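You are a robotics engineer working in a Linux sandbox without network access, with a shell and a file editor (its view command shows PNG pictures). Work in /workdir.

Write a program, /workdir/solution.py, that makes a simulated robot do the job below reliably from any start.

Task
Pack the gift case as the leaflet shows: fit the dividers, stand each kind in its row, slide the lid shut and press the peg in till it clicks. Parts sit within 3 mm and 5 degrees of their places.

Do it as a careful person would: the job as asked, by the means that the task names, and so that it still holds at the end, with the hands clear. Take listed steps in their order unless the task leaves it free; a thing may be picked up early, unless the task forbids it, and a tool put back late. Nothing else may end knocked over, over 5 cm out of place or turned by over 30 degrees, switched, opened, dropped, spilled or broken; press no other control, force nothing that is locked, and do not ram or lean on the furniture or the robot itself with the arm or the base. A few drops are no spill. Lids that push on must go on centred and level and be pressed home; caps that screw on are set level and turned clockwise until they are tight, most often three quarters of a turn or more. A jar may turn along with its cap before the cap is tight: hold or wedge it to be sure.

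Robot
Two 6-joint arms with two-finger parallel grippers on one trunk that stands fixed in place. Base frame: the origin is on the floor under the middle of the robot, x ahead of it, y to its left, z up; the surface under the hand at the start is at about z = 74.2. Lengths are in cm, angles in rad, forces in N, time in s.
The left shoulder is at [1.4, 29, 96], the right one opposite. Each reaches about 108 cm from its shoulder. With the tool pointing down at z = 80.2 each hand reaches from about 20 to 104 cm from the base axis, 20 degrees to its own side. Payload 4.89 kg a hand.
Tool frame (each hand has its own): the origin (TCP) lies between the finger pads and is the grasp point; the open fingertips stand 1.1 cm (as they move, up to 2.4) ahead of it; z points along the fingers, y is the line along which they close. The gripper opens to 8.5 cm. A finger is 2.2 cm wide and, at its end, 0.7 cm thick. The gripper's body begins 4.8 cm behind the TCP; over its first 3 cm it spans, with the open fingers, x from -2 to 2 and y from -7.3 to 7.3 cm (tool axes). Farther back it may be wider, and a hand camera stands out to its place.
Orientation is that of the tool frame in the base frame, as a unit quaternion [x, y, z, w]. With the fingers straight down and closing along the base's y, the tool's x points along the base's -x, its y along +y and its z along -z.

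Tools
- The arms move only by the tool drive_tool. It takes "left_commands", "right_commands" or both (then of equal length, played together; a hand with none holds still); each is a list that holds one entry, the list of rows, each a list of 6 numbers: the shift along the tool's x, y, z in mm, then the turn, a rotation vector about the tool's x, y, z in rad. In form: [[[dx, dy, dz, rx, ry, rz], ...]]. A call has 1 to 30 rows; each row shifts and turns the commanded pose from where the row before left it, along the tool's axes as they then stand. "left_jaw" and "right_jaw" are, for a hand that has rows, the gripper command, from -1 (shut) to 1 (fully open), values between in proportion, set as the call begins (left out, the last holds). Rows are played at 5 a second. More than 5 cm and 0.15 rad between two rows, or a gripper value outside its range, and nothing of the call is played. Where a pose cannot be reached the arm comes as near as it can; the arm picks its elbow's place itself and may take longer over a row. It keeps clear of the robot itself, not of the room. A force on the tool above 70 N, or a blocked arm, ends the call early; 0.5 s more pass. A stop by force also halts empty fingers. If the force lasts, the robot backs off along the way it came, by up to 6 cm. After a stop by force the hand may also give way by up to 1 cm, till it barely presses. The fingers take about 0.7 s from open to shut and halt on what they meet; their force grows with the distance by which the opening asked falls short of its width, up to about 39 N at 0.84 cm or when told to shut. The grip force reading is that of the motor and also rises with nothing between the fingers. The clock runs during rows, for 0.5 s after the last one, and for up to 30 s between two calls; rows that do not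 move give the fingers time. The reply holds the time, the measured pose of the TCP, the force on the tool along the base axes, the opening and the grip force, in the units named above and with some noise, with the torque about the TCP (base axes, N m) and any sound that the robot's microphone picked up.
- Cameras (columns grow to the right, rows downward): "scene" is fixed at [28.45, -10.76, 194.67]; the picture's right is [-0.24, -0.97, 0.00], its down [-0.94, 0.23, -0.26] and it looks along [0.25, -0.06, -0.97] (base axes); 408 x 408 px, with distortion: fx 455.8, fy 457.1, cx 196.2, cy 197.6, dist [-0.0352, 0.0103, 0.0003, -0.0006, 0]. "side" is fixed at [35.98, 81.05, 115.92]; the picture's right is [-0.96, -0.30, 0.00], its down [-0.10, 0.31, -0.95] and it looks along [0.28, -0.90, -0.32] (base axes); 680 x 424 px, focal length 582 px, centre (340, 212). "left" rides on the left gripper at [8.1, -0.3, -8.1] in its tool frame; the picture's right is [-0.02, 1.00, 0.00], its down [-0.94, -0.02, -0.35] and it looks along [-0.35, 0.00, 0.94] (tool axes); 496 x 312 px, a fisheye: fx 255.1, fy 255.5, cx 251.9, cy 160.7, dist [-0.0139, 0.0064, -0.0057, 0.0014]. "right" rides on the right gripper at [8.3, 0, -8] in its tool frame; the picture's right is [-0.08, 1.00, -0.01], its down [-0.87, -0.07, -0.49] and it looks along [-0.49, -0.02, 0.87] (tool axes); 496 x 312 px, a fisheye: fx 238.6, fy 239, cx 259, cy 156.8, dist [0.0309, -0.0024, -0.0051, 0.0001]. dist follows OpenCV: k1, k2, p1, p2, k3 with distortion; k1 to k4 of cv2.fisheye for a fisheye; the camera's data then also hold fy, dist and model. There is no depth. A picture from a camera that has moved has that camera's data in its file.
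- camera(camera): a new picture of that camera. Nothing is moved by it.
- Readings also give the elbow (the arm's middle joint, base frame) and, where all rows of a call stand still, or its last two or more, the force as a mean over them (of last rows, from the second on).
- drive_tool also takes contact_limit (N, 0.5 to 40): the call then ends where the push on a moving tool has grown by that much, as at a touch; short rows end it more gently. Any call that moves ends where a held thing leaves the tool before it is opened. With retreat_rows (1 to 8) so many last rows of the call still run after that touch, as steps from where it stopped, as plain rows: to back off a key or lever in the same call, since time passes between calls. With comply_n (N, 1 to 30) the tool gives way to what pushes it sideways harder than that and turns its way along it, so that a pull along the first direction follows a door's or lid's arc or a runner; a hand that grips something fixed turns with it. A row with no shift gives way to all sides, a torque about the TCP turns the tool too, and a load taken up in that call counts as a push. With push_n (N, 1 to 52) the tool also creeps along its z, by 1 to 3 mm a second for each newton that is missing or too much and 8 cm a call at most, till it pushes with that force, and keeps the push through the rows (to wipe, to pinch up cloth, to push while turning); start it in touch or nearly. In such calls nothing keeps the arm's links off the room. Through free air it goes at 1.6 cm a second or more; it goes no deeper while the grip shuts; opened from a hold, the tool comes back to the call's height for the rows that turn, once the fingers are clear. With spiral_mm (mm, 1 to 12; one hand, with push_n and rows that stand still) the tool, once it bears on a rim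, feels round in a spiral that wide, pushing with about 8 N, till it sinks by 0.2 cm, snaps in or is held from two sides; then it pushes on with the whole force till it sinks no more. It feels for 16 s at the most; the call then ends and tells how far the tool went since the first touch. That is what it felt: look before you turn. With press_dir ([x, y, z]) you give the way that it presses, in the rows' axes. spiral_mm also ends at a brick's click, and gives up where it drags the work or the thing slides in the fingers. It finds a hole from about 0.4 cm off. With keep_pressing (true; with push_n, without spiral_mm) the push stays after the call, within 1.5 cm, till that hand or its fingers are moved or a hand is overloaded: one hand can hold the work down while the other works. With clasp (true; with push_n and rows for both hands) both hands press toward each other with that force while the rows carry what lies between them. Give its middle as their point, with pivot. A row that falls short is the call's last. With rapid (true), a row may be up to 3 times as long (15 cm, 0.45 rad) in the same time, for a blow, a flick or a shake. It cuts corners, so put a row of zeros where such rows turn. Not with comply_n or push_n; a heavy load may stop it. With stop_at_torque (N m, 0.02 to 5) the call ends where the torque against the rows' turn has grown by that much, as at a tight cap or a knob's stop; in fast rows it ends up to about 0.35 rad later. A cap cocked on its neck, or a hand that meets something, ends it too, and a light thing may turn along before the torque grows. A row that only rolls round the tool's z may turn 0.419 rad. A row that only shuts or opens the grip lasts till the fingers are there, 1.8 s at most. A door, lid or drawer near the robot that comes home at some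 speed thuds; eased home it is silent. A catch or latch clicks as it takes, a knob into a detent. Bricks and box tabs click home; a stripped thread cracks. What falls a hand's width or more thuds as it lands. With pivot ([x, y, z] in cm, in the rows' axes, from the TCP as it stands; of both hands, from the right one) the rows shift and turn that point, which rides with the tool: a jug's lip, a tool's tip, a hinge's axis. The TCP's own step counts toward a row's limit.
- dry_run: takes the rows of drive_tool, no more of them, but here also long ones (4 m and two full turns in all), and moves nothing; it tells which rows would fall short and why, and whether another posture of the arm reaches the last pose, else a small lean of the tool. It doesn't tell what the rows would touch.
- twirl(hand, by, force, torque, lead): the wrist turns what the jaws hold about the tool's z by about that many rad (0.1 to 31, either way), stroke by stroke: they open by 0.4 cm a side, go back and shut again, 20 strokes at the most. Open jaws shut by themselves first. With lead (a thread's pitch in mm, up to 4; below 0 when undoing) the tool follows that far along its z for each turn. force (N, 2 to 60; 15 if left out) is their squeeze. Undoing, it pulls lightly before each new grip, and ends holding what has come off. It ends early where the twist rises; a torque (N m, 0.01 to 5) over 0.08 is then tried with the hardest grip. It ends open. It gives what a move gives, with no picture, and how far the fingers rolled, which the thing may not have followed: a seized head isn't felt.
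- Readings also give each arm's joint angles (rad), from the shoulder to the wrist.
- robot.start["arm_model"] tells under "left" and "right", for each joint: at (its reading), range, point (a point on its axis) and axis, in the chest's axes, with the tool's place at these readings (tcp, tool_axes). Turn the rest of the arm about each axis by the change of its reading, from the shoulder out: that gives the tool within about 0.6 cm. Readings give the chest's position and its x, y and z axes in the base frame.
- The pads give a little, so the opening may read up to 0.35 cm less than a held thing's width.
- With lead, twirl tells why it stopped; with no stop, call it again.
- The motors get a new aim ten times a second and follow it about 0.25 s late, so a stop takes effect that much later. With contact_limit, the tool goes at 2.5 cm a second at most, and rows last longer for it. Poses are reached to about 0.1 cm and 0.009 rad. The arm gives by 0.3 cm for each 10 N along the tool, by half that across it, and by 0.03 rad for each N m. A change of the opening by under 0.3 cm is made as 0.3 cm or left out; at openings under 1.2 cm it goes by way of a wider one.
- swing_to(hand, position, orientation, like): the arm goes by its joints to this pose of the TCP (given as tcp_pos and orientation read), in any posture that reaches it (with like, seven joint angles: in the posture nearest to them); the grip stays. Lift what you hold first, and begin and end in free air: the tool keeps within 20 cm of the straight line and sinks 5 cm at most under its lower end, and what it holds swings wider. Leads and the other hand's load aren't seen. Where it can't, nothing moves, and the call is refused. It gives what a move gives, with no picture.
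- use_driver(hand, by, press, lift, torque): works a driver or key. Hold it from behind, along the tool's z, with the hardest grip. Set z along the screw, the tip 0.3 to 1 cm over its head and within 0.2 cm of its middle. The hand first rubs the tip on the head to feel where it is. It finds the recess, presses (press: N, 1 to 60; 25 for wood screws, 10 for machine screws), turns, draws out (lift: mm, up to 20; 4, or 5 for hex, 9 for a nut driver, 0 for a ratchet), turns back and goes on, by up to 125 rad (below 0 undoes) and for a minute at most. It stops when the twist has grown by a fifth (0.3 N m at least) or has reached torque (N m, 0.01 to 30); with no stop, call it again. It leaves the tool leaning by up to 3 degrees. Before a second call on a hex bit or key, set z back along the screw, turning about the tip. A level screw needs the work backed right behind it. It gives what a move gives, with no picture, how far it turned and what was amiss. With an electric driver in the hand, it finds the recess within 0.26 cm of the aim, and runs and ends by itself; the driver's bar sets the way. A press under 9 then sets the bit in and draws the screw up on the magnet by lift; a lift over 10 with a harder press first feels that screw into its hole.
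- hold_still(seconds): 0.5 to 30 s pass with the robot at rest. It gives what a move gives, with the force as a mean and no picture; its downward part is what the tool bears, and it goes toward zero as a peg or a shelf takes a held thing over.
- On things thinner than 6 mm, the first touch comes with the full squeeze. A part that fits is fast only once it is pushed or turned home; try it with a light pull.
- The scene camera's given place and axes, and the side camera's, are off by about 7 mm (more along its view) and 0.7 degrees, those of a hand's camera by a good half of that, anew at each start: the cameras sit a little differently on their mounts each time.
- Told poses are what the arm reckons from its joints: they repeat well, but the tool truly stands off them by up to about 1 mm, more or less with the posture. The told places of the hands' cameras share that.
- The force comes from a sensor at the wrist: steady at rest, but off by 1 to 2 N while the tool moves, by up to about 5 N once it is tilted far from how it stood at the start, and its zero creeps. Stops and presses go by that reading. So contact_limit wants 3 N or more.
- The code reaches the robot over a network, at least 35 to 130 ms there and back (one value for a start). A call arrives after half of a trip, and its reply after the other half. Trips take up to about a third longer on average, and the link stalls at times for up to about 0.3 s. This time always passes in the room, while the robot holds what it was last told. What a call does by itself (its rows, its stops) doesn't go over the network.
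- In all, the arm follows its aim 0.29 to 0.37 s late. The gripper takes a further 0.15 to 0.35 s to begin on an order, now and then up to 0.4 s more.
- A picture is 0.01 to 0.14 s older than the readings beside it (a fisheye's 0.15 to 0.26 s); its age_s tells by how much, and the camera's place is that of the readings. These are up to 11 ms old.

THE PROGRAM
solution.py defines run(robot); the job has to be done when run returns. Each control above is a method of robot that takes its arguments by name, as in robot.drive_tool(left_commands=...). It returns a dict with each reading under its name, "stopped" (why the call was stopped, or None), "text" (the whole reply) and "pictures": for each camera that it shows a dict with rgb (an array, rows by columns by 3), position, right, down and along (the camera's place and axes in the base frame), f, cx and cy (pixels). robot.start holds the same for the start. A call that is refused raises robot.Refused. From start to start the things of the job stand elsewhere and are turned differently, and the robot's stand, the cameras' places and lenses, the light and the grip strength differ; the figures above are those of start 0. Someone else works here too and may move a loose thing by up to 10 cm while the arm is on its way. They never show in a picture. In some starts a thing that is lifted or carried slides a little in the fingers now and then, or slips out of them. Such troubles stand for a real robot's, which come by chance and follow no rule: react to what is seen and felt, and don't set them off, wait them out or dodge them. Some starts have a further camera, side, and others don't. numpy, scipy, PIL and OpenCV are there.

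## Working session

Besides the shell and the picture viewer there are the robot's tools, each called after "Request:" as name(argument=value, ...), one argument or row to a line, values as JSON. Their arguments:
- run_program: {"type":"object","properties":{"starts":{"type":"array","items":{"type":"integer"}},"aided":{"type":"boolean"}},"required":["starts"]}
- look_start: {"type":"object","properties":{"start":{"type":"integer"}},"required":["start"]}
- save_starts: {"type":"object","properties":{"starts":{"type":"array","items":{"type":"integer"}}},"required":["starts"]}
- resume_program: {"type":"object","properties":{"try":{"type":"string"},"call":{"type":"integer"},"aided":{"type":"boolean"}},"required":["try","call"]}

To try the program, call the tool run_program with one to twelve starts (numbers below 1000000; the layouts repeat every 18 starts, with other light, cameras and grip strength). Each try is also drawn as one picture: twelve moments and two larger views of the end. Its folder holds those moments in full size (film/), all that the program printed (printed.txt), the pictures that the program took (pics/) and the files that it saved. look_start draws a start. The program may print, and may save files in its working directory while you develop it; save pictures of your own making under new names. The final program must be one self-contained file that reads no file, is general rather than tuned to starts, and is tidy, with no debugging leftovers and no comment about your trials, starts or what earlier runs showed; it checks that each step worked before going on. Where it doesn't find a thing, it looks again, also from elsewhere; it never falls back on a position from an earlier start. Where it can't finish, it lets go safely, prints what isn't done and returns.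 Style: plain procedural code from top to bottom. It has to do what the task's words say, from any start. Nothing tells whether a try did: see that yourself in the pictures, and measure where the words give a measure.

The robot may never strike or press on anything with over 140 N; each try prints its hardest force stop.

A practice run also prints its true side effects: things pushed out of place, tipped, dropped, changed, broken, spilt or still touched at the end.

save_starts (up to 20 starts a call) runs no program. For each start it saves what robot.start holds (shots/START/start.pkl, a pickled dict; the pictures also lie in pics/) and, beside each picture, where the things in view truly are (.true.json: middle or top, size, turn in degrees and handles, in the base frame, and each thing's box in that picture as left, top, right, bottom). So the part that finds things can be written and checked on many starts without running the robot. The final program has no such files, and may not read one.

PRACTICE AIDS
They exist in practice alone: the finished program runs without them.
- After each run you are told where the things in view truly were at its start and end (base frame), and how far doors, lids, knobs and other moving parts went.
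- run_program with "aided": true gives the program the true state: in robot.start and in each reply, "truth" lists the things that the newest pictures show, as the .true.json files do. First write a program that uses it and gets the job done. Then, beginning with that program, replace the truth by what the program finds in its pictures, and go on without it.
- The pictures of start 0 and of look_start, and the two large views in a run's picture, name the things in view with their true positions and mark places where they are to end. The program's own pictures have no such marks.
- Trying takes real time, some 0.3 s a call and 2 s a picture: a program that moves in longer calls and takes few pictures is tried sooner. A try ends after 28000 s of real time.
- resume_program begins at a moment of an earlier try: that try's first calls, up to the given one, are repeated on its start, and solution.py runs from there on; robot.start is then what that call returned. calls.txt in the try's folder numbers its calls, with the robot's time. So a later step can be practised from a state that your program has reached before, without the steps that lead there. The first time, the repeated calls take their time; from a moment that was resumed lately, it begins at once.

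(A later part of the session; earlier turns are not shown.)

```bash
cd /workdir && cat dev/src/10_core.py dev/src/20_shapes.py
```

```text
"""Packs the gift case: dividers, three rows of goods, sliding lid, locking peg.

Lengths are in cm and angles in rad. A pose is a 4 x 4 matrix in the base frame.
"""
from dataclasses import make_dataclass
from functools import lru_cache
from types import SimpleNamespace

import cv2
import numpy as np
from scipy.optimize import least_squares
from scipy.spatial import ConvexHull
from scipy.spatial.transform import Rotation

HANDS = ("left", "right")
SIDE = {"left": 1.0, "right": -1.0}
OTHER = {"left": "right", "right": "left"}
FULL_OPENING = 8.52
FINGERS_DOWN = np.diag([-1.0, 1.0, -1.0, 1.0])

# What the program knows at the moment: the robot, its last readings and the things on the table.
now = SimpleNamespace()


class Trouble(Exception):
    """A step did not work out."""


# ---------------------------------------------------------------- poses

def shift(x=0.0, y=0.0, z=0.0):
    pose = np.eye(4)
    pose[:3, 3] = x, y, z
    return pose


def turn(x=0.0, y=0.0, z=0.0):
    pose = np.eye(4)
    pose[:3, :3] = cv2.Rodrigues(np.array([x, y, z], float))[0]
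    return pose


def inverse(pose):
    return np.linalg.inv(pose)


def apply(pose, points):
    return np.asarray(points, float) @ pose[:3, :3].T + pose[:3, 3]


def length(vector):
    return np.linalg.norm(vector, axis=-1)


def unit(vector):
    return vector / np.maximum(length(vector), 1e-12)[..., None]


def wrap(angle):
    return (angle + np.pi) % (2 * np.pi) - np.pi


def heading(pose):
    return np.arctan2(pose[1, 0], pose[0, 0])


def rotation_of(pose):
    return Rotation.from_matrix(pose[:3, :3]).as_rotvec()


def tilt_of(pose):
    return np.arccos(np.clip(pose[2, 2], -1, 1))


def at_height(pose, z):
    return shift(z=z - pose[2, 3]) @ pose


def swing(start, end):
    """The shortest rotation vector that takes one unit vector to another."""
    axis = np.cross(start, end)
    return unit(axis) * np.arctan2(length(axis), np.dot(start, end))


# ---------------------------------------------------------------- arms

UPPER_ARM, FOREARM, WRIST_OFFSET, WRIST_LINK, TOOL_LENGTH = 42.5, 39.2, 13.4, 10.0, 24.2


def posture(hand, poses):
    """Elbow-up inverse kinematics for one pose or a stack of them; spare is the reach left over."""
    side, base = SIDE[hand], now.shoulder[hand]
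    along = poses[..., :3, 2]
    wrist = poses[..., :3, 3] - TOOL_LENGTH * along
    out = wrist - base
    bearing = np.arctan2(out[..., 1], out[..., 0])
    bearing = bearing + side * np.arcsin(WRIST_OFFSET / np.maximum(length(out[..., :2]), WRIST_OFFSET))
    normal = np.stack([-np.sin(bearing), np.cos(bearing), 0 * bearing], -1)
    link = unit(np.cross(along, normal))
    knuckle = wrist - WRIST_LINK * link
    forearm_end = knuckle + side * WRIST_OFFSET * normal
    span = length(forearm_end - base)
    line = unit(forearm_end - base)
    ahead = np.minimum((span ** 2 + UPPER_ARM ** 2 - FOREARM ** 2) / (2 * span), UPPER_ARM)[..., None]
    elbow = base + line * ahead + np.cross(line, normal) * np.sqrt(UPPER_ARM ** 2 - ahead ** 2)
    roll = np.arctan2(-(poses[..., :3, 1] * link).sum(-1), -(poses[..., :3, 0] * link).sum(-1))
    spare = UPPER_ARM + FOREARM - span
    sound = (span > 20) & (abs(roll) < 2.98) & (abs((along * normal).sum(-1)) < 0.9) & (abs(bearing) < 1.9)
    return SimpleNamespace(spare=np.where(sound, spare, -99.0), yaw=bearing + roll, roll=roll,
                           wrist=wrist, knuckle=knuckle, forearm_end=forearm_end, elbow=elbow)


def reaches(hand, poses, spare=0.5):
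    return posture(hand, poses).spare > spare


def within_reach(hand, pose, pivot=None):
    """The pose, leant back toward the shoulder about a pivot as far as the arm needs."""
    pivot = pose[:3, 3] if pivot is None else pivot
    axis = unit(np.cross(pivot - now.shoulder[hand], [0, 0, 1]))
    leant = np.array([shift(*pivot) @ turn(*lean * axis) @ shift(*-pivot) @ pose for lean in np.arange(0, 0.9, 0.03)])
    return leant[np.argmax(reaches(hand, leant))]


def tool(hand):
    pose = shift(*now.reply[hand + "_tcp_pos"] - now.bias[hand])
    pose[:3, :3] = Rotation.from_quat(now.reply[hand + "_orientation"]).as_matrix()
    return pose


def opening(hand):
    return now.reply[hand + "_width"]


def force(hand):
    return np.array(now.reply.get(hand + "_mean force", now.reply[hand + "_wrist_force"]))


def torque(hand):
    return np.array(now.reply[hand + "_torque"])


def coordinates(hand, pose):
    """Place, lean and yaw of a tool pose; the yaw is counted the way the wrist has to turn to get there."""
    lean = swing([0, 0, -1.0], pose[:3, 2])
    yaw = heading(turn(*-lean) @ pose @ FINGERS_DOWN)
    wound = posture(hand, pose).yaw
    return np.r_[pose[:3, 3], apply(turn(z=-yaw), lean)[:2], wound + wrap(yaw - wound)]


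def between(hand, start, end, step):
    """Poses from start (left out) to end, a row's worth apart."""
    a, b = coordinates(hand, start), coordinates(hand, end)
    count = int(max(1, np.ceil(length((b - a)[:3]) / step), np.ceil(length((b - a)[3:]) / 0.145)))
    while True:
        poses = [shift(*c[:3]) @ turn(z=c[5]) @ turn(*c[3:5]) @ FINGERS_DOWN for c in np.linspace(a, b, count + 1)]
        if max(length(rotation_of(inverse(p) @ q)) for p, q in zip(poses, poses[1:])) < min(0.148, 0.06 * step):
            return poses[1:]
        count += 1 + count // 10


def drive(hand, rows, **options):
    now.reply = now.robot.drive_tool(**{hand + "_commands": [np.asarray(rows, float).tolist()]}, **options)
    now.clicks += "click" in now.reply["text"].lower()
    return now.reply["stopped"]


def move(hand, *goals, step=4.5, rest=0, width=None, **options):
    """Takes the tool through the goals in straight lines. Returns why it stopped early, or None."""
    poses = [now.aim[hand]]
    for goal in goals:
        if abs(goal - poses[-1]).max() > 1e-4:
            poses += between(hand, poses[-1], goal, step)
    poses += [goals[-1]] * max(rest, width is not None and len(poses) < 2)
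    steps = [inverse(p) @ q for p, q in zip(poses, poses[1:])]
    rows = [np.r_[10 * s[:3, 3], rotation_of(s)] for s in steps]
    if width is not None:
        options[hand + "_jaw"] = float(np.clip(2 * width / FULL_OPENING - 1, -1, 1))
    stopped = None
    while rows and not stopped:
        stopped = drive(hand, rows[:30], **options)
        rows = rows[30:]
    # The commanded pose is not reported: it is tracked here, and drawn toward the measured one.
    error = inverse(goals[-1]) @ tool(hand)
    if stopped or length(error[:3, 3]) > 0.3 or length(rotation_of(error)) > 0.025:
        now.aim[hand] = tool(hand)
    else:
        now.aim[hand] = goals[-1] @ shift(*0.35 * error[:3, 3]) @ turn(*0.35 * rotation_of(error))
    return stopped


def set_opening(hand, width):
    drive(hand, [[0] * 6], **{hand + "_jaw": float(np.clip(2 * width / FULL_OPENING - 1, -1, 1))})
    return opening(hand)


def settle(seconds=0.6):
    now.reply = now.robot.hold_still(seconds=seconds)


def begin(robot):
    vars(now).clear()
    now.robot, now.reply = robot, robot.start
    chest = np.array(robot.start["chest position"])
    now.shoulder = {hand: chest + robot.start["arm_model"][hand]["point"][0] for hand in HANDS}
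    now.camera_fix = {camera: np.zeros(6) for camera in ("scene",) + HANDS}
    now.bias = {camera: np.zeros(3) for camera in now.camera_fix}
    now.aim = {hand: tool(hand) for hand in HANDS}
    now.scale, now.table, now.table_colour = 1.0, 74.2, (3.0, 0.03, 100, 140)
    now.things, now.case, now.held, now.rack_home, now.clicks = [], None, None, None, 0


# ---------------------------------------------------------------- shapes
# Every thing has its origin in the middle of its underside. All sizes are multiplied by now.scale.

INNER_X, INNER_Y, CLOSED_END, OPEN_END, OUTER_Y = 10.657, 9.742, -11.81, 12.435, 10.918
FLOOR, SILL, RIM, HOLE_X = 0.8, 9.7, 11.216, 11.55
CELL_X, CELL_Y = 7.2, 6.6
DIVIDER_END = {"long divider": 10.412, "short divider": 9.453}
DIVIDER_TOP = 5.072
RACK_FLOOR, COMB_X, COMB_TOP, RACK_SLOTS = 0.6, 6.1, 2.0, 3.45 * np.array([-1.5, -0.5, 0.5, 1.5])
LID_X, LID_Y, PLATE, HANDLE_TOP, LID_HOLE_X = 11.5, 10.111, 0.6, 2.834, 10.6
ROWS = {"bottle": CELL_Y, "jar": 0.0, "tin": -CELL_Y}
# Round things as stacks of sections: lower radius, lower height, upper radius, upper height.
TURNED = {"bottle": [(2.4, 0, 2.4, 5.0), (2.4, 5.0, 1.3, 6.8), (1.375, 6.8, 1.375, 8.503)],
          "jar": [(2.4, 0, 2.4, 6.0), (2.15, 6.0, 2.15, 7.99)],
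          "tin": [(2.44, 0, 2.44, 7.99)],
          "peg": [(0.4, 0, 0.4, 2.0), (0.9, 2.0, 0.9, 3.633)]}


def rectangle(x0, x1, y0, y1, z):
    return np.array([[x0, y0, z], [x1, y0, z], [x1, y1, z], [x0, y1, z]], float)


def circle(radius, z, count=16, x=0.0):
    angles = np.linspace(0, 2 * np.pi, count, endpoint=False)
    return np.c_[x + radius * np.cos(angles), radius * np.sin(angles), np.full(count, z)]


def grid(*axes):
    return np.stack(np.meshgrid(*axes, indexing="ij"), -1).reshape(-1, len(axes)).astype(float)


def loft(lower, upper, margin=0.0):
    """A convex solid between two rings of corners: its faces, points on its edges and the room it wants."""
    sides = [*zip(lower, upper), *zip(lower, np.roll(lower, 1, 0)), *zip(upper, np.roll(upper, 1, 0))]
    points = np.vstack([np.linspace(a, b, 2 + int(0.8 * length(b - a) ** 0.7)) for a, b in sides])
    faces = np.unique(ConvexHull(np.vstack([lower, upper])).equations.round(5), axis=0)
    return SimpleNamespace(faces=faces, points=np.unique(points.round(4), axis=0), margin=margin)


def box(x0, x1, y0, y1, z0, z1, margin=0.0):
    return loft(rectangle(x0, x1, y0, y1, z0), rectangle(x0, x1, y0, y1, z1), margin)


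def outline(corners, closed=True, spacing=0.5, lit=True):
    """Samples along a chain of edges: point, direction and whether the left side is sure to be the brighter."""
    corners = np.array(corners, float)
    samples = []
    for a, b in zip(corners[:None if closed else -1], np.roll(corners, -1, 0)):
        count = max(1, round(length(b - a) / spacing))
        samples += [np.r_[a + (b - a) * (k + 0.5) / count, unit(b - a), lit] for k in range(count)]
    return np.array(samples)


def shape(solids, edges=(), patches=()):
    """Solids take up room and hide things; edges and patches (tint, weight, points) show in pictures."""
    points = np.vstack([solid.points for solid in solids])
    middle = np.array([0, 0, points[:, 2].max() / 2])
    return SimpleNamespace(solids=solids, points=points, middle=middle, size=length(points - middle).max(),
                           margins=np.concatenate([np.full(len(solid.points), solid.margin) for solid in solids]),
                           edges=np.vstack([np.zeros((0, 7)), *edges]), patches=patches)


def case_shape():
    half = [(CLOSED_END, OUTER_Y), (OPEN_END, OUTER_Y), (OPEN_END, INNER_Y), (-INNER_X, INNER_Y)]
    rim = [(x, -y, RIM) for x, y in half] + [(x, y, RIM) for x, y in half[::-1]]
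    sill = rectangle(INNER_X, OPEN_END, -INNER_Y, INNER_Y, SILL)
    return shape([box(CLOSED_END, OPEN_END, -OUTER_Y, OUTER_Y, 0, FLOOR),
                  box(CLOSED_END, OPEN_END, INNER_Y, OUTER_Y, 0, RIM),
                  box(CLOSED_END, OPEN_END, -OUTER_Y, -INNER_Y, 0, RIM),
                  box(CLOSED_END, -INNER_X, -OUTER_Y, OUTER_Y, 0, RIM),
                  box(INNER_X, OPEN_END, -OUTER_Y, OUTER_Y, 0, SILL)],
                 [outline(rim), outline(sill[[1, 2]], False), outline(sill[[3, 0]], False),
                  outline(circle(0.45, SILL, 16, HOLE_X)[::-1])],
                 [("pale", 0.7, outline(rectangle(-11.2, 11.6, -10.3, 10.3, RIM), spacing=3)[:, :3]),
                  ("pale", 0.3, grid([-3, 0, 3], [-3, 0, 3], [FLOOR])),
                  ("pale", -0.6, outline(rectangle(-14, 14.6, -13.1, 13.1, RIM), spacing=4)[:, :3])])


def lid_shape():
    arrow = [(x, y - 5.58, PLATE) for x, y in [(-5.8, 0), (-3.65, 1.2), (-3.65, 0.42), (1.75, 0.42),
                                               (1.75, -0.42), (-3.65, -0.42), (-3.65, -1.2)]]
    plate = rectangle(0.8 - LID_X, LID_X, -LID_Y, LID_Y, PLATE)
    return shape([box(-LID_X, LID_X, -LID_Y, LID_Y, 0, PLATE), box(-3.9, 3.9, -1, 1, PLATE, HANDLE_TOP)],
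                 [outline(plate, False), outline([(-LID_X, 9.7, PLATE), (-LID_X, -9.7, PLATE)], False, 1.0),
                  outline(arrow, spacing=0.3), outline(circle(0.47, PLATE, 16, LID_HOLE_X)[::-1])],
                 [("pale", 1.0, outline(rectangle(-9.7, 9.7, -8.5, 8.5, PLATE), spacing=3)[:, :3]),
                  ("dark", 0.3, grid([-2, 0, 2], [0], [1.7])),
                  ("dark", 0.2, grid([-4.5, -4, -2, 0], [-5.58], [PLATE])),
                  ("table", 0.8, outline(rectangle(-13.3, 13.3, -11.9, 11.9, PLATE), spacing=4)[:, :3])])


def divider_shape(end):
    ends = [outline([(x, y, 0.3), (x, y, DIVIDER_TOP)], False, lit=False) for x in (-end, end) for y in (-0.15, 0.15)]
    return shape([box(-end, end, -0.15, 0.15, 0, DIVIDER_TOP)],
                 [outline(rectangle(-end, end, -0.15, 0.15, DIVIDER_TOP)), *ends],
                 [("pale", 0.5, grid(np.linspace(0.3 - end, end - 0.3, 24), [0], [DIVIDER_TOP]))])


def rack_shape():
    """The rack is known by the dividers that stand in it."""
    return shape([box(-10, 10, -6.5, 6.5, 0, RACK_FLOOR)] + [box(x - 0.8, x + 0.8, -6.3, 6.3, 0, COMB_TOP) for x in (-COMB_X, COMB_X)],
                 [outline(rectangle(-9.4, 9.4, y - 0.15, y + 0.15, RACK_FLOOR + DIVIDER_TOP), spacing=1) for y in RACK_SLOTS],
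                 [("dark", 1.0, grid(np.linspace(-8.5, 8.5, 7), np.linspace(-5, 5, 7), [2.5])),
                  ("dark", -0.7, outline(rectangle(-12, 12, -8.5, 8.5, 2.5), spacing=3)[:, :3])])


def leaflet_shape():
    slope = [[15.5, 0, 25.5], [0, 1, 0]]
    return shape([loft(rectangle(0, 22, -21, 21, 0), rectangle(17, 22, -21, 21, 28), 1.0)],
                 [outline(np.array([[1, 21], [0, 21], [0, -21], [1, -21]]) @ slope, False, 1)],
                 [("pale", 1.0, grid([0.07, 0.3, 0.55, 0.8], np.linspace(-18, 18, 10)) @ slope),
                  ("table", 0.5, grid([-2], np.linspace(-20, 20, 10), [0])),
                  ("table", 0.5, grid([0.1, 0.25, 0.4], [-25, 25]) @ slope)])


def turned_shape(kind, tint, chamfer):
    sections = TURNED[kind]
    top_radius, top = sections[-1][2:]
    edges = [outline(circle(top_radius - chamfer, top, 48), lit=False)]
    if kind == "peg":
        edges = [outline(circle(top_radius - chamfer, z, 20), lit=False) for z in (2.0, top)]
        patches = [(tint, 1.0, np.vstack([circle(0.4, 2.5, 4), circle(0.4, 3.1, 4)])),
                   ("pale", 0.5, grid([0], [0], [0.4, 0.8, 1.2])), ("table", 0.5, grid([0], [-1.7, 1.7], [0.2, 1.2, 4.6])),
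                   (tint, -0.8, grid([0], [-1.7, 1.7], [1.0, 2.8, 4.6]))]
    else:
        inside, around = circle(1.8, 5.3, 10), circle(4.0, 6, 10)
        patches = [(tint, 1.0, inside)]
        if kind == "bottle":
            edges.append(outline(circle(2.4, 5.0, 24), lit=False))
        else:
            patches = [("pale", 0.4, circle(top_radius - 0.5, top, 8)), (tint, 0.6, circle(1.9, 6.0, 12))]
        patches += [("table", -0.4, inside), ("table", 0.4, around), (tint, -0.4, around)]
    return shape([loft(circle(r0, z0), circle(r1, z1)) for r0, z0, r1, z1 in sections], edges, patches)


SHAPES = {"case": case_shape(), "lid": lid_shape(), "rack": rack_shape(), "leaflet": leaflet_shape(),
          "bottle": turned_shape("bottle", "green", 0.07), "jar": turned_shape("jar", "yellow", 0.04),
          "tin": turned_shape("tin", "red", 0.1), "peg": turned_shape("peg", "red", 0.03),
          "hole": shape([loft(circle(0.47, -0.1), circle(0.47, 0))], [outline(circle(0.47, 0, 32)[::-1])]),
          **{kind: divider_shape(end) for kind, end in DIVIDER_END.items()}}
Thing = make_dataclass("Thing", ["kind", "pose", "shape", "score", "packed"], eq=False)


def new_thing(kind, pose, form=None):
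    return Thing(kind, pose, form or SHAPES[kind], 0.0, False)


def points_of(pose, points):
    """Points of a shape in the base frame, for one pose or a stack of them."""
    return now.scale * np.reshape(points, (-1, 3)) @ np.swapaxes(pose[..., :3, :3], -1, -2) + pose[..., None, :3, 3]


def middle_of(thing):
    return points_of(thing.pose, thing.shape.middle)[0]


def spot(x=0.0, y=0.0, z=0.0):
    """A shift within a shape."""
    return shift(*now.scale * np.array([x, y, z]))


def tip_ahead(width):
    """How far the fingertips stand ahead of the TCP; the fingers swing forward as they close."""
    return np.sqrt(5.75 ** 2 - (3.7 - (8.54 - width) / 2) ** 2) - 3.3


@lru_cache(maxsize=None)
def gripper_shape(width):
    tip, half = tip_ahead(width), width / 2
    solids = [loft(circle(4.3, -6.8, 10), circle(4.3, -24, 10), 0.5),
              box(3, 10.3, -2.4, 2.4, -13, -8.8, 1.0), box(-6.3, 0, -2.5, 2.5, -17, -11.5, 0.5)]
    for side in (-1, 1):
        def ring(depth, x, inner, outer):
            return rectangle(-x, x, side * inner, side * outer, tip - depth)
        solids += [loft(ring(0, 1.1, half, half + 0.72), ring(3.8, 1.1, half, half + 0.72)),
                   loft(ring(0.7, 0.68, half, half + 1.45), ring(3.8, 0.68, half, half + 1.45)),
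                   loft(ring(3.8, 1.42, half, half + 1.5), ring(4.9, 1.42, half, half + 3.15)),
                   loft(ring(4.9, 1.9, half, half + 3.15), ring(9.2, 1.9, min(half, 1.5), 6.2 + 0.17 * half), 0.2)]
    return shape(solids)


def distances(thing, points):
    """How far points lie outside each solid of a thing; the solids count along the first axis."""
    local = (apply(inverse(thing.pose), points) / now.scale).astype(np.float32)
    return now.scale * np.array([(np.tensordot(solid.faces[:, :3].astype(np.float32), local, (1, -1)).T + solid.faces[:, 3]).T.max(0)
                                 for solid in thing.shape.solids])


def room_at(points, things):
    return np.min([np.full(np.shape(points)[:-1], 99.0)] + [distances(thing, points).min(0) for thing in things], 0)


def inside_table(points):
    """How far points lie inside the table's outline."""
    return -(np.asarray(points)[..., :2] @ now.table_edges[:, :2].T + now.table_edges[:, 2]).max(-1)
```

```bash
cd /workdir && cat dev/src/30_vision.py
```

```text
# ---------------------------------------------------------------- pictures

ON_TABLE = (0, 1, 5)
STANDING = (0, 1, 2, 5)
IN_FINGERS = (0, 2, 4)


def ramp(values, low, high):
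    return np.clip((values - low) / (high - low), 0, 1)


def tints_of(view):
    """For each tint, how much every pixel shows it; the table top in the same picture is the reference."""
    red, green, blue = np.moveaxis(cv2.GaussianBlur(view.rgb, (0, 0), 0.7) + 8, -1, 0)
    warm, sunny = (red - green) / (red + green), (green - blue) / (green + blue)
    cool = (green + blue - 2 * red) / np.sqrt(red + green + blue)
    probes = sample(np.dstack([cool, sunny, red, green]), project(view, grid(range(50, 100, 2), range(-50, 50, 2), [now.table])))
    bare = probes[(probes[:, 0] > 0.3) & (probes[:, 3] > 50)]
    if len(bare) > 20:
        now.table_colour = np.median(bare, 0)
    table_cool, table_sunny, table_red, table_green = now.table_colour
    not_table = ramp(cool / table_cool, 0.45, 0.1)
    return {"table": (1 - not_table) * ramp(sunny - table_sunny, 0.1, 0.05) * ramp(green / table_green, 0.2, 0.35),
            "pale": not_table * ramp(red, min(table_red, 190), min(1.45 * table_red, 235)),
            "dark": ramp(warm, -0.02, 0.03) * ramp(green / table_green, 1.1, 0.7),
            "red": ramp(warm - 0.9 * np.maximum(sunny, 0), 0.0, 0.12),
            "yellow": ramp(sunny - warm, 0.0, 0.16) * ramp(warm, -0.06, -0.025) * ramp(red / table_red, 0.7, 1.1),
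            "green": ramp(sunny - table_sunny, 0.01, 0.1) * ramp(warm, 0.04, -0.02) * ramp(green / table_green, 1.2, 0.85)}


def take(camera):
    settle()
    picture = now.robot.camera(camera=camera)["pictures"][camera]
    told = shift(*picture["position"] - now.bias[camera])
    told[:3, :3] = np.c_[picture["right"], picture["down"], picture["along"]]
    fisheye = picture.get("model") == "fisheye"
    dist = np.r_[picture.get("dist", []), np.zeros(5)]
    rgb = np.asarray(picture["rgb"], np.float32)
    view = SimpleNamespace(camera=camera, told=told, rgb=rgb, grain={}, fisheye=fisheye,
                           bend=np.r_[dist[[3, 2, 1, 0] if fisheye else [4, 1, 0]], 1],
                           focal=np.array([picture["f"], picture.get("fy", picture["f"])]),
                           centre=np.array([picture["cx"], picture["cy"]]),
                           grippers=[(tool(hand), gripper_shape(round(opening(hand), 1))) for hand in HANDS])
    view.tints = tints_of(view)
    if now.held:
        now.held.thing.pose = tool(now.held.hand) @ now.held.pose
    return view


def camera_pose(view):
    fix = now.camera_fix[view.camera]
    return view.told @ shift(*fix[:3]) @ turn(*fix[3:])


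def project(view, points):
    local = apply(inverse(camera_pose(view)), points)
    aside = np.hypot(local[..., 0], local[..., 1]) + 1e-9
    radius = np.arctan2(aside, local[..., 2])
    radius = np.minimum(radius, 1.5) if view.fisheye else np.tan(np.minimum(radius, 0.95))
    return view.centre + view.focal * local[..., :2] * (radius * np.polyval(view.bend, radius ** 2) / aside)[..., None]


def sample(image, pixels):
    flat = np.r_[pixels.reshape(-1, 2), [[0, 0]]].astype(np.float32)
    parts = [cv2.remap(image, flat[None, k:k + 30000], None, cv2.INTER_LINEAR)[0] for k in range(0, len(flat), 30000)]
    return np.concatenate(parts)[:-1].reshape(pixels.shape[:-1] + image.shape[2:])


def in_picture(view, pixels, border=3):
    return ((pixels > border) & (pixels < np.array(view.rgb.shape[1::-1]) - 1 - border)).all(-1)


def pixels_per_cm(view, point):
    return view.focal[0] / length(point - view.told[:3, 3])


def blocked(eye, points, solids, grow):
    """Which of the sight lines from the eye to the points pass through a solid."""
    hit = np.zeros(len(points), bool)
    for solid in solids:
        outside = points @ solid.faces[:, :3].T + solid.faces[:, 3] - grow
        rate = (eye - points) @ solid.faces[:, :3].T + 1e-12
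        crossing = -outside / rate
        hit |= np.where(rate < 0, crossing, 0).max(1).clip(0) < np.where(rate > 0, crossing, 1).min(1).clip(None, 0.8)
    return hit


def visible(view, points, things):
    eye = camera_pose(view)[:3, 3]
    clear = in_picture(view, project(view, points))
    bodies = [(pose, form, 1.0, 0.2) for pose, form in view.grippers]
    for pose, form, scale, grow in bodies + [(thing.pose, thing.shape, now.scale, -0.03) for thing in things]:
        back = inverse(pose)
        clear[clear] = ~blocked(apply(back, eye) / scale, apply(back, points[clear]) / scale, form.solids, grow)
    return clear


def others(thing):
    return [other for other in now.things if other is not thing and not (thing and other.kind == thing.kind == "case")]


def edges_in(view, thing):
    """The edges of a thing that this view shows, with the outlines of its round sides."""
    edges = [thing.shape.edges]
    eye = apply(inverse(thing.pose), camera_pose(view)[:3, 3]) / now.scale
    for radius, low, upper_radius, high in TURNED.get(thing.kind, []):
        if radius == upper_radius and length(eye[:2]) > 1.6 * radius:
            for side in (-1, 1):
                angle = np.arctan2(eye[1], eye[0]) + side * np.arccos(radius / length(eye[:2]))
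                line = [(radius * np.cos(angle), radius * np.sin(angle), z) for z in (low + 0.2 * (high - low), high)]
                edges.append(outline(line, False, (0.1 + 0.1 * radius) * length(eye) / length(eye[:2]), lit=False))
    edges = np.vstack(edges)
    return edges[visible(view, points_of(thing.pose, edges[:, :3]), others(thing) + [thing])]


def edge_pixels(view, pose, edges):
    """Where edges lie in a picture, and their normals there."""
    pixels = project(view, points_of(pose, edges[:, :3]))
    ahead = unit(project(view, points_of(pose, edges[:, :3] + 0.02 * edges[:, 3:6])) - pixels)
    return pixels, ahead[..., ::-1] * [1, -1]


def grain_of(view, blur):
    """How clearly each pixel lies on an edge (as cosine and sine of twice its direction), and the slope of red."""
    if blur not in view.grain:
        smooth = cv2.GaussianBlur(view.rgb, (0, 0), blur)
        down, right = (blur * slope for slope in np.gradient(smooth, axis=(0, 1)))
        power = (right ** 2 + down ** 2).sum(-1) + (3 + 0.05 * smooth.mean(-1)) ** 2
        view.grain[blur] = np.dstack([(right ** 2 - down ** 2).sum(-1) / power, 2 * (right * down).sum(-1) / power,
                                      right[..., 0], down[..., 0]])
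    return view.grain[blur]


def edge_score(view, poses, edges, blur):
    pixels, normals = edge_pixels(view, poses, edges)
    cosine, sine, right, down = np.moveaxis(sample(grain_of(view, blur), pixels), -1, 0)
    x, y = normals[..., 0], normals[..., 1]
    plausible = edges[:, 6] * (right * x + down * y) >= 0
    return (plausible * (cosine * (x * x - y * y) + sine * 2 * x * y)).sum(-1) / (len(edges) + 5)


def tint_score(view, poses, patches):
    return sum(weight * sample(view.tints[tint], project(view, points_of(poses, points))).sum(-1) / max(len(points), 1)
               for tint, weight, points in patches)


def nudged(pose, frame, axes, amounts):
    """The pose after shifts (axes 0 to 2) and turns (3 to 5) in a frame, one for each row of amounts."""
    motion = np.zeros((len(amounts), 6))
    motion[:, list(axes)] = amounts
    steps = np.tile(np.eye(4), (len(motion), 1, 1))
    steps[:, :3, 3], steps[:, :3, :3] = motion[:, :3], Rotation.from_rotvec(motion[:, 3:]).as_matrix()
    return frame @ steps @ inverse(frame) @ pose


def freedoms(thing):
    return ON_TABLE[:2] if thing.kind in TURNED and tilt_of(thing.pose) < 0.1 else ON_TABLE


def match(view, thing, doubt, frame=None, axes=None):
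    """Moves a thing, by about doubt at most, to where it agrees best with a picture. Returns the score."""
    axes = axes or freedoms(thing)
    pattern = grid(*[np.arange(-3, 4) / (1 if axis < 3 else thing.shape.size) for axis in axes])
    density = pixels_per_cm(view, middle_of(thing))
    # Colours tell little against the wood of the case or between the fingers.
    tinted = not (thing.packed or now.held and now.held.thing is thing)
    step = doubt / 3
    while True:
        poses = nudged(thing.pose, shift(*middle_of(thing)) if frame is None else frame, axes, step * pattern)
        patches = [(tint, weight, points[visible(view, points_of(thing.pose, points), others(thing))])
                   for tint, weight, points in thing.shape.patches if tinted]
        blur = 0.8 * 2 ** int(np.clip(np.log2(step * density), 0, 2))
        scores = tint_score(view, poses, patches) + edge_score(view, poses, edges_in(view, thing), blur)
        thing.pose = poses[np.argmax(scores - 1e-4 * length(pattern))]
        if step * density < 0.7:
            return scores.max()
        step /= 2.5


def edge_hits(view, thing, span):
    """For the edges in view, the picture's edge within span pixels: edges, places, normals, bright sides."""
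    edges = edges_in(view, thing)
    pixels, normals = edge_pixels(view, thing.pose, edges)
    offsets = np.arange(-span - 1, span + 1.1, 0.5)
    across = pixels[:, None] + offsets[:, None] * normals[:, None]
    profiles = sample(cv2.GaussianBlur(view.rgb, (0, 0), 0.7), across)
    slopes = profiles[:, 2:] - profiles[:, :-2]
    strength, rows = length(slopes), np.arange(len(edges))
    peaks = (strength[:, 1:-1] >= strength[:, :-2]) & (strength[:, 1:-1] > strength[:, 2:])
    peaks &= edges[:, 6:] * slopes[:, 1:-1, 0] >= 0
    best = np.argmax(peaks * strength[:, 1:-1] / (1 + (offsets[2:-2] / span) ** 2), 1)
    before, peak, after = (strength[rows, best + k] for k in range(3))
    offset = offsets[best + 2] + 0.25 * (before - after) / np.minimum(before - 2 * peak + after, -1e-6)
    found = peaks[rows, best] & (peak > 8)
    return SimpleNamespace(view=view, count=len(edges), edges=edges[found], normals=normals[found],
                           pixels=(pixels + offset[:, None] * normals)[found],
                           bright=np.sign(slopes[rows, best + 1].sum(-1))[found])


def solve(hits, thing, frame, axes, spread, cameras=(), sizing=False):
    """Least squares over edge hits for a thing's pose, and on request the cameras and the scale."""
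    start, count = thing.pose, len(axes)
    usual = np.r_[np.zeros(count), 0.2, [now.scale] * sizing, np.zeros(6 * len(cameras))]
    leeway = np.r_[np.where(np.array(axes) < 3, 2.0, 0.3), 0.1, [1.0] * sizing, ([0.7] * 3 + [0.012] * 3) * len(cameras)]

    def misses(values):
        thing.pose = nudged(start, frame, axes, values[None, :count])[0]
        if sizing:
            now.scale = values[count + 1]
        now.camera_fix.update(zip(cameras, values[count + 1 + sizing:].reshape(-1, 6)))
        # Bright faces spill a little over their edges: values[count] is that spill in pixels.
        return np.concatenate([((project(hit.view, points_of(thing.pose, hit.edges[:, :3])) - hit.pixels) * hit.normals).sum(1)
                               - values[count] * hit.bright for hit in hits])

    def costs(values):
        miss = misses(values)
        return np.r_[np.sign(miss) * spread * np.sqrt(np.log1p((miss / spread) ** 2)), (values - usual) / leeway]

    guess = np.r_[usual[:count + 1 + sizing], np.ravel([now.camera_fix[name] for name in cameras])]
    left = misses(least_squares(costs, guess, x_scale=leeway, ftol=1e-5, max_nfev=30).x)
    return (abs(left) < 0.8).sum() / (5 + sum(hit.count for hit in hits))


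def fit(views, thing, frame=None, axes=None, spans=(2.5, 1.5), **more):
    """Fits a thing's edges to the pictures. Returns the share of them that agree."""
    axes = freedoms(thing) if axes is None else axes
    frame = shift(*middle_of(thing)) if frame is None else frame
    for span in spans:
        share = solve([edge_hits(view, thing, span) for view in views], thing, frame, axes, span / 3, **more)
    return share


def unexplained(view):
    """A mask of the picture without the things that are known."""
    mask = np.ones(view.rgb.shape[:2], np.uint8)
    for thing in now.things:
        for solid in thing.shape.solids:
            pixels = project(view, points_of(thing.pose, solid.points))
            cv2.fillConvexPoly(mask, cv2.convexHull(pixels.round().astype(np.int32)), 0)
    return cv2.erode(mask, np.ones((3, 3)))


def search(view, kind, places, attitudes, doubt, count):
    """The likeliest sightings of a kind of thing among the given places on the table, the best first."""
    form = SHAPES[kind]
    tint, _, points = form.patches[0]
    open_to_question = unexplained(view) * view.tints[tint]
    poses = []
    for attitude in attitudes:
        probes = places[:, None] + points_of(attitude, points[::max(1, len(points) // 4)])
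        likely = places[sample(open_to_question, project(view, probes)).mean(1) > 0.2]
        poses.append(nudged(attitude, np.eye(4), (0, 1, 2), np.vstack([likely, places[:1]])))
    scores = np.concatenate([tint_score(view, stack, form.patches) for stack in poses])
    poses = np.vstack(poses)
    sightings = []
    while len(sightings) < count and scores.max() > 0.05:
        thing = new_thing(kind, poses[np.argmax(scores)])
        alike = (poses[:, :3, :3] * thing.pose[:3, :3]).sum((1, 2)) > 2.3
        scores[alike & (length(points_of(poses, form.middle)[:, 0] - middle_of(thing)) < 2 + form.size / 5)] = 0
        thing.score = match(view, thing, doubt) + fit([view], thing, spans=(1.5,))
        sightings.append(thing)
    return sorted(sightings, key=lambda thing: -thing.score)
```

```bash
cd /workdir && cat dev/src/40_plan.py dev/src/50_find.py
```

```text
# ---------------------------------------------------------------- planning

APPROACH = 3.3
LID_TRAVEL = 23.6


def crowding(points, margins, things, least=0.1):
    """A cost for each set of points that grows as they near the things or the table, and is infinite on touch."""
    points = points.astype(np.float32)
    gaps = [(points[..., 2] - margins).min(1) - now.table + 0.1]
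    for thing in things:
        corners = points_of(thing.pose, thing.shape.points)
        low, high = corners.min(0) - 2.5, corners.max(0) + 2.5
        which, index = np.nonzero(points[..., 2] < high[2] + margins)
        near, spare = points[which, index], margins[index]
        close = ((near[:, :2] > low[:2] - spare[:, None]) & (near[:, :2] < high[:2] + spare[:, None])).all(1)
        if close.any():
            for solid, gap in zip(thing.shape.solids, distances(thing, near[close])):
                gaps.append(np.full(len(points), 9.0))
                np.minimum.at(gaps[-1], which[close], gap - spare[close] - solid.margin)
    return np.where(np.min(gaps, 0) > least, (2.5 * ramp(np.array(gaps), 1.2, 0) ** 3).sum(0), np.inf)


def hand_crowding(hand, poses, width, things, load=(), **limit):
    """The crowding of gripper, wrist and forearm, and of any points that ride with the tool."""
    form, arm = gripper_shape(round(float(width), 1)), posture(hand, poses)
    carried = np.vstack([form.points, np.reshape(load, (-1, 3))])
    joints = np.stack([arm.wrist, arm.knuckle, arm.forearm_end, (2 * arm.forearm_end + arm.elbow) / 3], 1)
    return crowding(np.concatenate([points_of(poses, carried / now.scale), joints], 1),
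                    np.r_[form.margins, np.zeros(len(load)), np.full(4, 7.0)], things, **limit)


def grips_for(kind):
    """Ways to hold a kind of thing: the tool's pose on it, the width there, and how awkward that is."""
    grips = []

    def add(top, width, depth, pitches, offsets=(0,), awkward=0.0):
        for pitch, offset in grid(sorted({*pitches, *np.negative(pitches)}), offsets):
            pad = top @ shift(z=1.1 * (np.cos(pitch) + 0.7 * np.sin(abs(pitch))) - depth * now.scale) @ turn(y=pitch)
            grips.append((pad @ FINGERS_DOWN @ shift(offset, 0, 1.1 - tip_ahead(width * now.scale)), width * now.scale,
                          awkward + abs(pitch) + pitch ** 2 + 1.5 * offset ** 2))

    if kind in ROWS:
        radius, top = TURNED[kind][-1][2:]
        for depth, awkward in {"bottle": [(1.5, 0)], "jar": [(1.25, 0)], "tin": [(1.9, 0), (1.5, 0.2), (1.2, 0.6)]}[kind]:
            add(spot(z=top), 2 * radius, depth, (0, 0.14), (-0.65, -0.35, 0, 0.35, 0.65), awkward)
            add(spot(z=top), 2 * radius, depth, (0.3, 0.55, 0.8), awkward=awkward)
    elif kind in DIVIDER_END:
        add(spot(-1.0, 0, DIVIDER_TOP), 0.3, 2.4, (0, 0.2, 0.4))
    elif kind == "lid":
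        for yaw in (0, np.pi):
            add(spot(z=HANDLE_TOP) @ turn(z=yaw), 2.0, 1.8, (0, 0.25, 0.5, 0.75))
            if 7.8 * now.scale < FULL_OPENING - 0.5:
                add(spot(z=HANDLE_TOP) @ turn(z=yaw + np.pi / 2), 7.8, 1.7, (0.3, 0.55, 0.8), awkward=2.0)
    elif kind == "case":
        for yaw in (0, np.pi):
            add(spot((CLOSED_END - INNER_X) / 2, 0, RIM) @ turn(z=yaw + np.pi / 2), 1.17, 3.2, (0, 0.3, 0.6))
            for y in (-1, 1):
                add(spot(0, y * (INNER_Y + OUTER_Y) / 2, RIM) @ turn(z=yaw), 1.17, 3.2, (0, 0.3, 0.6))
    elif kind == "rack":
        for x, y, yaw in grid([-COMB_X, COMB_X], [-3.45, 0, 3.45], [-np.pi / 2, np.pi / 2]):
            add(spot(x, y, COMB_TOP) @ turn(z=yaw), 1.6, 0.95, (0, 0.25, 0.5))
    else:
        # Only a corner of the pads can reach the head of a peg that lies on the table.
        for pitch, yaw in [(0.55, np.pi), (0.7, np.pi), (0.87, 0), (1.02, 0), (np.pi / 2, 0), (np.pi / 2, np.pi)]:
            beyond, width = 0.9 * now.scale - 0.2, 1.8 * now.scale
            along, corner = (beyond / np.tan(2 * pitch), 1.1) if pitch < 1.5 else (0, 0)
            pose = shift(-beyond, 0, 2.85 * now.scale - along) @ turn(y=pitch) @ shift(corner) @ turn(z=yaw) @ FINGERS_DOWN
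            grips.append((pose @ shift(z=-tip_ahead(width)), width, 0.0))
    return [np.array(column) for column in zip(*grips)]


def spins_of(kind):
    """The turns about a thing's own axis that leave it as it was."""
    count = 72 if kind in TURNED else 2 if kind in DIVIDER_END else 1
    return np.array([turn(z=angle) for angle in np.arange(count) * 2 * np.pi / count])


def efforts(hand, way, holds, widths, slack, things):
    """What it costs to follow a thing along a way with each hold (grips by spins), the jaws open by slack."""
    tools = way[:, None, None] @ holds
    arm = posture(hand, tools)
    spare, roll = arm.spare.min(0), abs(arm.roll).max(0)
    turning = abs(arm.yaw[0] - posture(hand, now.aim[hand]).yaw)
    cost = 1.5 / (1 + abs(spare)) + 0.05 * roll ** 2 + 0.12 * turning + 2 * ramp(roll, 2.6, 3.0)
    cost[(spare < 0.4) | (abs(tools[0, ..., 2, 1]) > 0.05) | (tools[0, ..., 2, 2] > -0.45)] = np.inf
    for stage in tools[way[:, 2, 3] < way[0, 2, 3] + 1]:
        for width in np.unique(widths):
            chosen = np.isfinite(cost) & (widths == width)[:, None]
            wide = min(width + slack, FULL_OPENING)
            if chosen.any():
                cost[chosen] += hand_crowding(hand, stage[chosen] @ shift(z=tip_ahead(width) - tip_ahead(wide)), wide, things)
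    return cost


def in_case(pose):
    x, y, _ = apply(inverse(now.case.pose), pose[:3, 3]) / now.scale
    return abs(x) < INNER_X and abs(y) < INNER_Y


def way_out(thing, pose):
    """The poses that a thing passes as it leaves this one, or, read backward, as it gets there."""
    if thing.kind in ("case", "rack"):
        motion = np.r_[(thing.pose - pose)[:2, 3], wrap(heading(thing.pose) - heading(pose))]
        count = 2 + int(length(motion * [0.5, 0.5, 8]))
        return nudged(pose, shift(*pose[:3, 3]), ON_TABLE, np.linspace(0 * motion, motion, count))
    if not in_case(pose) or thing.kind == "peg":
        return np.array([pose, shift(z=APPROACH) @ pose])
    if thing.kind == "lid":
        return np.array([pose, pose @ spot(LID_TRAVEL / 2), pose @ spot(LID_TRAVEL), pose @ spot(LID_TRAVEL, 0, 3)])
    return np.array([pose, at_height(pose, now.table + RIM * now.scale + 2)])


def best_plan(thing, goal, start=None, hands=HANDS):
    """The easiest way for one hand to take a thing to a goal in one grip, or None."""
    start = thing.pose if start is None else start
    grips, widths, awkward = grips_for(thing.kind)
    holds = spins_of(thing.kind) @ grips[:, None]
    around, slacks, plans = others(thing), (2.4, 1.4, 0.7, 0.4), []
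    riding = riders(thing)
    for hand in hands:
        picks = np.array([efforts(hand, way_out(thing, start), holds, widths, slack, around) + 0.8 / slack for slack in slacks])
        if np.isfinite(picks).any():
            places = efforts(hand, way_out(thing, goal), holds, widths, 0.4, [other for other in around if other not in riding])
            costs = awkward + picks.min((0, 2)) + places.min(1)
            grip = np.argmin(costs)
            slack, spin = np.unravel_index(np.argmin(picks[:, grip]), picks[:, grip].shape)
            plans.append(SimpleNamespace(cost=costs[grip], hand=hand, width=widths[grip],
                                         wide=min(widths[grip] + slacks[slack], FULL_OPENING),
                                         hold=holds[grip, spin], final_hold=holds[grip, np.argmin(places[grip])]))
    return min((plan for plan in plans if np.isfinite(plan.cost)), key=lambda plan: plan.cost, default=None)


def riders(thing):
    """The things that go along when this one is moved."""
    if thing.kind == "rack":
        return [other for other in now.things if other.kind in DIVIDER_END and not other.packed]
    return [other for other in now.things if other.packed and thing is now.case]


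def note_moved(thing, pose):
    for other in riders(thing):
        other.pose = pose @ inverse(thing.pose) @ other.pose
    thing.pose = pose


def resting_pose(kind, lying=False):
    """How a kind of thing rests on a surface through the origin."""
    if kind == "peg" or lying:
        return spot(z=max(section[0] for section in TURNED[kind])) @ turn(y=np.pi / 2) @ spot(*-SHAPES[kind].middle)
    return np.eye(4)


def free_places(thing, keep_clear=()):
    """Poses on the bare table with room for a thing, the handiest for both arms first."""
    yaws = [0] if thing.kind in ROWS else np.arange(0, 6.2, np.pi / 4)
    poses = nudged(shift(z=now.table) @ resting_pose(thing.kind), np.eye(4), ON_TABLE,
                   grid(np.arange(35, 100, 2.5), np.arange(-70, 70, 2.5), yaws))
    points = points_of(poses, thing.shape.points[::2])
    room = room_at(points, others(thing) + list(keep_clear)).min(1)
    fits = (room > 1.5) & (inside_table(points).min(1) > 1.5)
    if thing.kind == "lid":
        fits &= room_at(points_of(poses, grid(range(-9, 10, 3), range(-9, 10, 3), [0.5])), others(thing)).min(1) > 2
    reach = np.max([length(poses[:, :2, 3] - now.shoulder[hand][:2]) for hand in HANDS], 0)
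    cost = np.maximum(reach, 80) + 0.15 * length(poses[:, :3, 3] - thing.pose[:3, 3]) - 3 * np.minimum(room, 4)
    return poses[fits][np.argsort(cost[fits])]


# ---------------------------------------------------------------- getting about

def parking_place(hand):
    return shift(34, 36 * SIDE[hand], now.table + 40) @ FINGERS_DOWN


def travel(hand, goal, width=None):
    """Up, across over everything and down to the goal; the last part feels its way."""
    held = now.held if now.held and now.held.hand == hand else None
    load = points_of(held.pose, held.thing.shape.points) if held else np.zeros((0, 3))
    things = others(held.thing if held else None)
    wide = max(opening(hand), width or 0)
    carried = np.vstack([gripper_shape(round(min(opening(hand), wide if width is None else width), 1)).points, load])
    safe = now.table + RIM * now.scale + (3.5 if held else 2.2)

    def raised(pose, more=0.0, nearer=0.0):
        inward = nearer * unit((now.shoulder[hand] - pose[:3, 3])[:2])
        return within_reach(hand, shift(*inward, max(0, safe + more - apply(pose, carried)[:, 2].min())) @ pose)

    start, routes = now.aim[hand], []
    for more, nearer in [(0, 0), (2, 0), (2, 6), (4, 14), (9, 22)]:
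        route = [raised(start), raised(start, more, nearer), raised(goal, more, nearer), raised(goal)]
        poses = np.array([pose for a, b in zip(route, route[1:]) for pose in between(hand, a, b, 4.5)])
        cost = np.minimum(hand_crowding(hand, poses, min(wide, FULL_OPENING), things, load), 20)
        routes.append((cost.sum() + 100 * (~reaches(hand, poses, 0.15)).sum() + 0.1 * (more + nearer), route))
    route = min(routes, key=lambda route: route[0])[1]
    stopped = move(hand, route[0]) or move(hand, *route[1:], width=width) or move(hand, goal, step=1.0, contact_limit=7)
    if stopped:
        raise Trouble("the %s hand was stopped on its way: %s" % (hand, stopped))


def park(*hands):
    for hand in hands:
        if length((now.aim[hand] - parking_place(hand))[:3, 3]) > 3:
            travel(hand, parking_place(hand))


def look_at(hand, point, distance, yaw=None, lean=0.0, aside=0.0, back=2.0):
    """A picture of a point from an empty hand that stands a distance off it, or None if it can't stand there.

    The yaw counts from the direction in which the arm reaches out; left out, it stays about as it is.
    """
    out = point - now.shoulder[hand]
    bearing = np.arctan2(out[1], out[0])
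    if yaw is None:
        yaw = np.clip(wrap(heading(now.aim[hand] @ FINGERS_DOWN) - bearing), -2.2, 2.2)
    pose = shift(*point) @ turn(z=bearing) @ turn(y=-lean) @ turn(z=yaw) @ FINGERS_DOWN
    pose = within_reach(hand, pose @ shift(back, aside, -distance), point)
    if not reaches(hand, pose) or np.isinf(hand_crowding(hand, pose[None], FULL_OPENING, now.things, least=1.0)):
        return None
    park(OTHER[hand])
    travel(hand, pose, FULL_OPENING)
    return take(hand)


def free_hands(point):
    """The hands that hold nothing, the one that is nearer to a point first."""
    return sorted((hand for hand in HANDS if not (now.held and now.held.hand == hand)),
                  key=lambda hand: length(now.aim[hand][:3, 3] - point))

# ---------------------------------------------------------------- finding things

# How many there are of each kind, and the score from which a sighting counts.
WANTED = {"lid": (1, 2.6), "leaflet": (1, 2.0), "rack": (1, 0.8),
          "bottle": (3, 1.95), "jar": (3, 2.0), "tin": (3, 2.0), "peg": (1, 2.45)}


def all_of(kind):
    return [thing for thing in now.things if thing.kind == kind]


def loose(kind):
    return [thing for thing in all_of(kind) if not thing.packed]


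def sightings(view, kind, near=None, lying=False):
    """Candidates for a kind of thing on the free parts of the table, or only of those near a point."""
    size = SHAPES[kind].size
    step = 1.3 if size > 8 else 0.5
    places = grid(np.arange(15, 135, step), np.arange(-110, 90, step), [now.table])
    places = places[inside_table(places) > -4] if near is None else places[length((places - near)[:, :2]) < 14]
    places = places[room_at(places, now.things) > 0.2]
    rest = resting_pose(kind, lying)
    yaws = {"leaflet": np.arange(-1.3, 1.3, 0.12), "rack": np.arange(0, 3.1, np.pi / 18)}.get(kind, np.arange(0, 6.2, np.pi / 18))
    yaws = yaws if kind not in TURNED else yaws[::2] if tilt_of(rest) else [0]
    return search(view, kind, places, [turn(z=yaw) @ rest for yaw in yaws], 1.2 * step + 0.2, 12 if near is None else 5)


def map_table(view):
    """Finds the table's outline. Returns a plan of cells and which of them show something other than bare table."""
    cells = grid(np.arange(5, 165, 0.5), np.arange(-130, 110, 0.5), [now.table]).reshape(320, 480, 3)
    pixels, eye = project(view, cells), camera_pose(view)[:3, 3]
    seen, rays = in_picture(view, pixels), unit(cells - eye)
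    for hand in HANDS:
        arm = posture(hand, tool(hand))
        for point in outline([tool(hand)[:3, 3], arm.wrist, arm.knuckle, arm.forearm_end, arm.elbow], False, 6)[:, :3]:
            seen &= (rays @ (point - eye)) ** 2 < length(point - eye) ** 2 - 10 ** 2
    bare = cv2.medianBlur(np.uint8(sample(view.tints["table"], pixels) > 0.6), 5)
    _, labels, stats, _ = cv2.connectedComponentsWithStats(cv2.morphologyEx(bare * seen, cv2.MORPH_OPEN, np.ones((5, 5))))
    top = (labels > 0) & (stats[labels, cv2.CC_STAT_AREA] > 400) & np.isin(labels, labels[length(cells - now.case.pose[:3, 3]) < 28])
    now.table_edges = ConvexHull(cells[top][:, :2]).equations
    now.table_corners = cv2.boxPoints(cv2.minAreaRect(np.float32(cells[top][:, :2])))
    return cells, seen & (bare == 0) & (inside_table(cells) > 1)


def note_clutter(view, cells, covered):
    """Whatever else stands on the table is an obstacle, taken to be a little taller than it is wide."""
    odd = np.uint8(covered & (sample(unexplained(view), project(view, cells)) > 0))
    count, labels = cv2.connectedComponents(cv2.morphologyEx(odd, cv2.MORPH_OPEN, np.ones((4, 4))))
    for label in range(1, count):
        blob = cells[labels == label]
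        (x, y), radius = cv2.minEnclosingCircle(np.float32(blob[:, :2]))
        if room_at(blob, now.things).max() > 2.5 and radius < 12:
            form = shape([loft(circle(radius + 0.3, 0), circle(radius + 0.3, 2.2 * radius), 0.3)])
            now.things.append(new_thing("clutter", shift(x, y, now.table), form))


def admit(candidates):
    """Takes in the good sightings of things that are still missing."""
    for thing in sorted(candidates, key=lambda thing: -thing.score):
        count, needed = WANTED[thing.kind]
        if thing.score > needed and len(all_of(thing.kind)) < count and room_at(middle_of(thing), now.things) > 0.8:
            now.things.append(thing)
            if thing.kind == "rack":
                now.things += [new_thing("long divider", thing.pose @ spot(0, y, RACK_FLOOR)) for y in RACK_SLOTS]


def missing():
    return [kind for kind in WANTED if len(all_of(kind)) < WANTED[kind][0]]


def survey():
    """Takes stock of the table with the scene camera, both arms out of the way."""
    park(*HANDS)
    view = take("scene")
    now.things = [thing for thing in now.things
                  if thing.packed or thing.kind in ("case", "rack", *DIVIDER_END) or now.held and now.held.thing is thing]
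    cells, covered = map_table(view)
    for kinds in (["lid"], ["leaflet"], ["rack"], ROWS, ["peg"]):
        admit([thing for kind in kinds if kind in missing() for thing in sightings(view, kind)])
    note_clutter(view, cells, covered)


def find_case():
    """The case as the scene camera shows it, not yet sure of its size or of which end is open."""
    park(*HANDS)
    view, places = take("scene"), grid(np.arange(35, 125, 1.5), np.arange(-90, 70, 1.5), [now.table])
    attitudes, found = [turn(z=yaw) for yaw in np.arange(0, 3.1, np.pi / 18)], []
    for now.scale in (0.94, 1.0, 1.06):
        found += [(thing, now.scale) for thing in search(view, "case", places, attitudes, 2.1, 8)]
    if not found:
        raise Trouble("the case is not to be seen")
    now.case, now.scale = max(found, key=lambda pair: pair[0].score)
    now.things = [now.case]


def traced(view, pose, doubt=2.4):
    """A stand-in for the case that is fitted freely to one picture."""
    stand_in = new_thing("case", pose)
    match(view, stand_in, doubt, axes=STANDING)
    stand_in.score = match(view, stand_in, 2.4, axes=STANDING) + fit([view], stand_in, axes=range(6), spans=(4, 2.5, 1.5))
    return stand_in


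def upright(pose):
    return shift(*pose[:3, 3]) @ turn(z=heading(pose))


def calibrate():
    """Looks at the case from many sides: that gives its pose and size, and how each camera sits on its mount."""
    case = now.case
    top = points_of(case.pose, [0, 0, RIM])[0]
    stands = [(19, 0, 0, 0), (17, 0, 0, -12), (17, 0, 0, 12), (13, 1.4, -0.2, 0), (16, 0, 0.6, 0), (9, 0, 0, 0), (13, -1.4, -0.2, 0)]
    views = [view for hand in HANDS for stand in stands if (view := look_at(hand, top, *stand))]
    if len(views) < 4:
        raise Trouble("the case is out of reach")
    ways_round = [[traced(view, case.pose @ turn(z=quarter * np.pi / 2), 4.5) for view in views[::len(views) // 3 + 1]]
                  for quarter in range(4)]
    likeliest = max(ways_round, key=lambda stand_ins: sum(stand_in.score for stand_in in stand_ins))
    case.pose = upright(max(likeliest, key=lambda stand_in: stand_in.score).pose)
    solve([edge_hits(view, traced(view, case.pose), 1.5) for view in views], case, case.pose, STANDING, 4, HANDS, True)
    case.score = fit(views, case, axes=STANDING, spans=(4, 2.5, 1.5), cameras=HANDS, sizing=True)
    if case.score < 0.55:
        raise Trouble("the pictures of the case don't agree")
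    # Each arm reckons its place a little differently: that bias is taken out of its readings.
    for hand in HANDS:
        own, stand_in = [view for view in views if view.camera == hand], new_thing("case", case.pose)
        if len(own) > 3:
            fit(own, stand_in, axes=STANDING, cameras=[hand])
            now.bias[hand] = now.bias[hand] + (stand_in.pose - case.pose)[:3, 3]
            now.aim[hand] = tool(hand)
    now.table = case.pose[2, 3]
    park(*HANDS)
    view, stand_in = take("scene"), new_thing("case", case.pose)
    match(view, stand_in, 3.5)
    solve([edge_hits(view, stand_in, 2)], case, case.pose, (), 1, ["scene"])
    now.things = [case]
```

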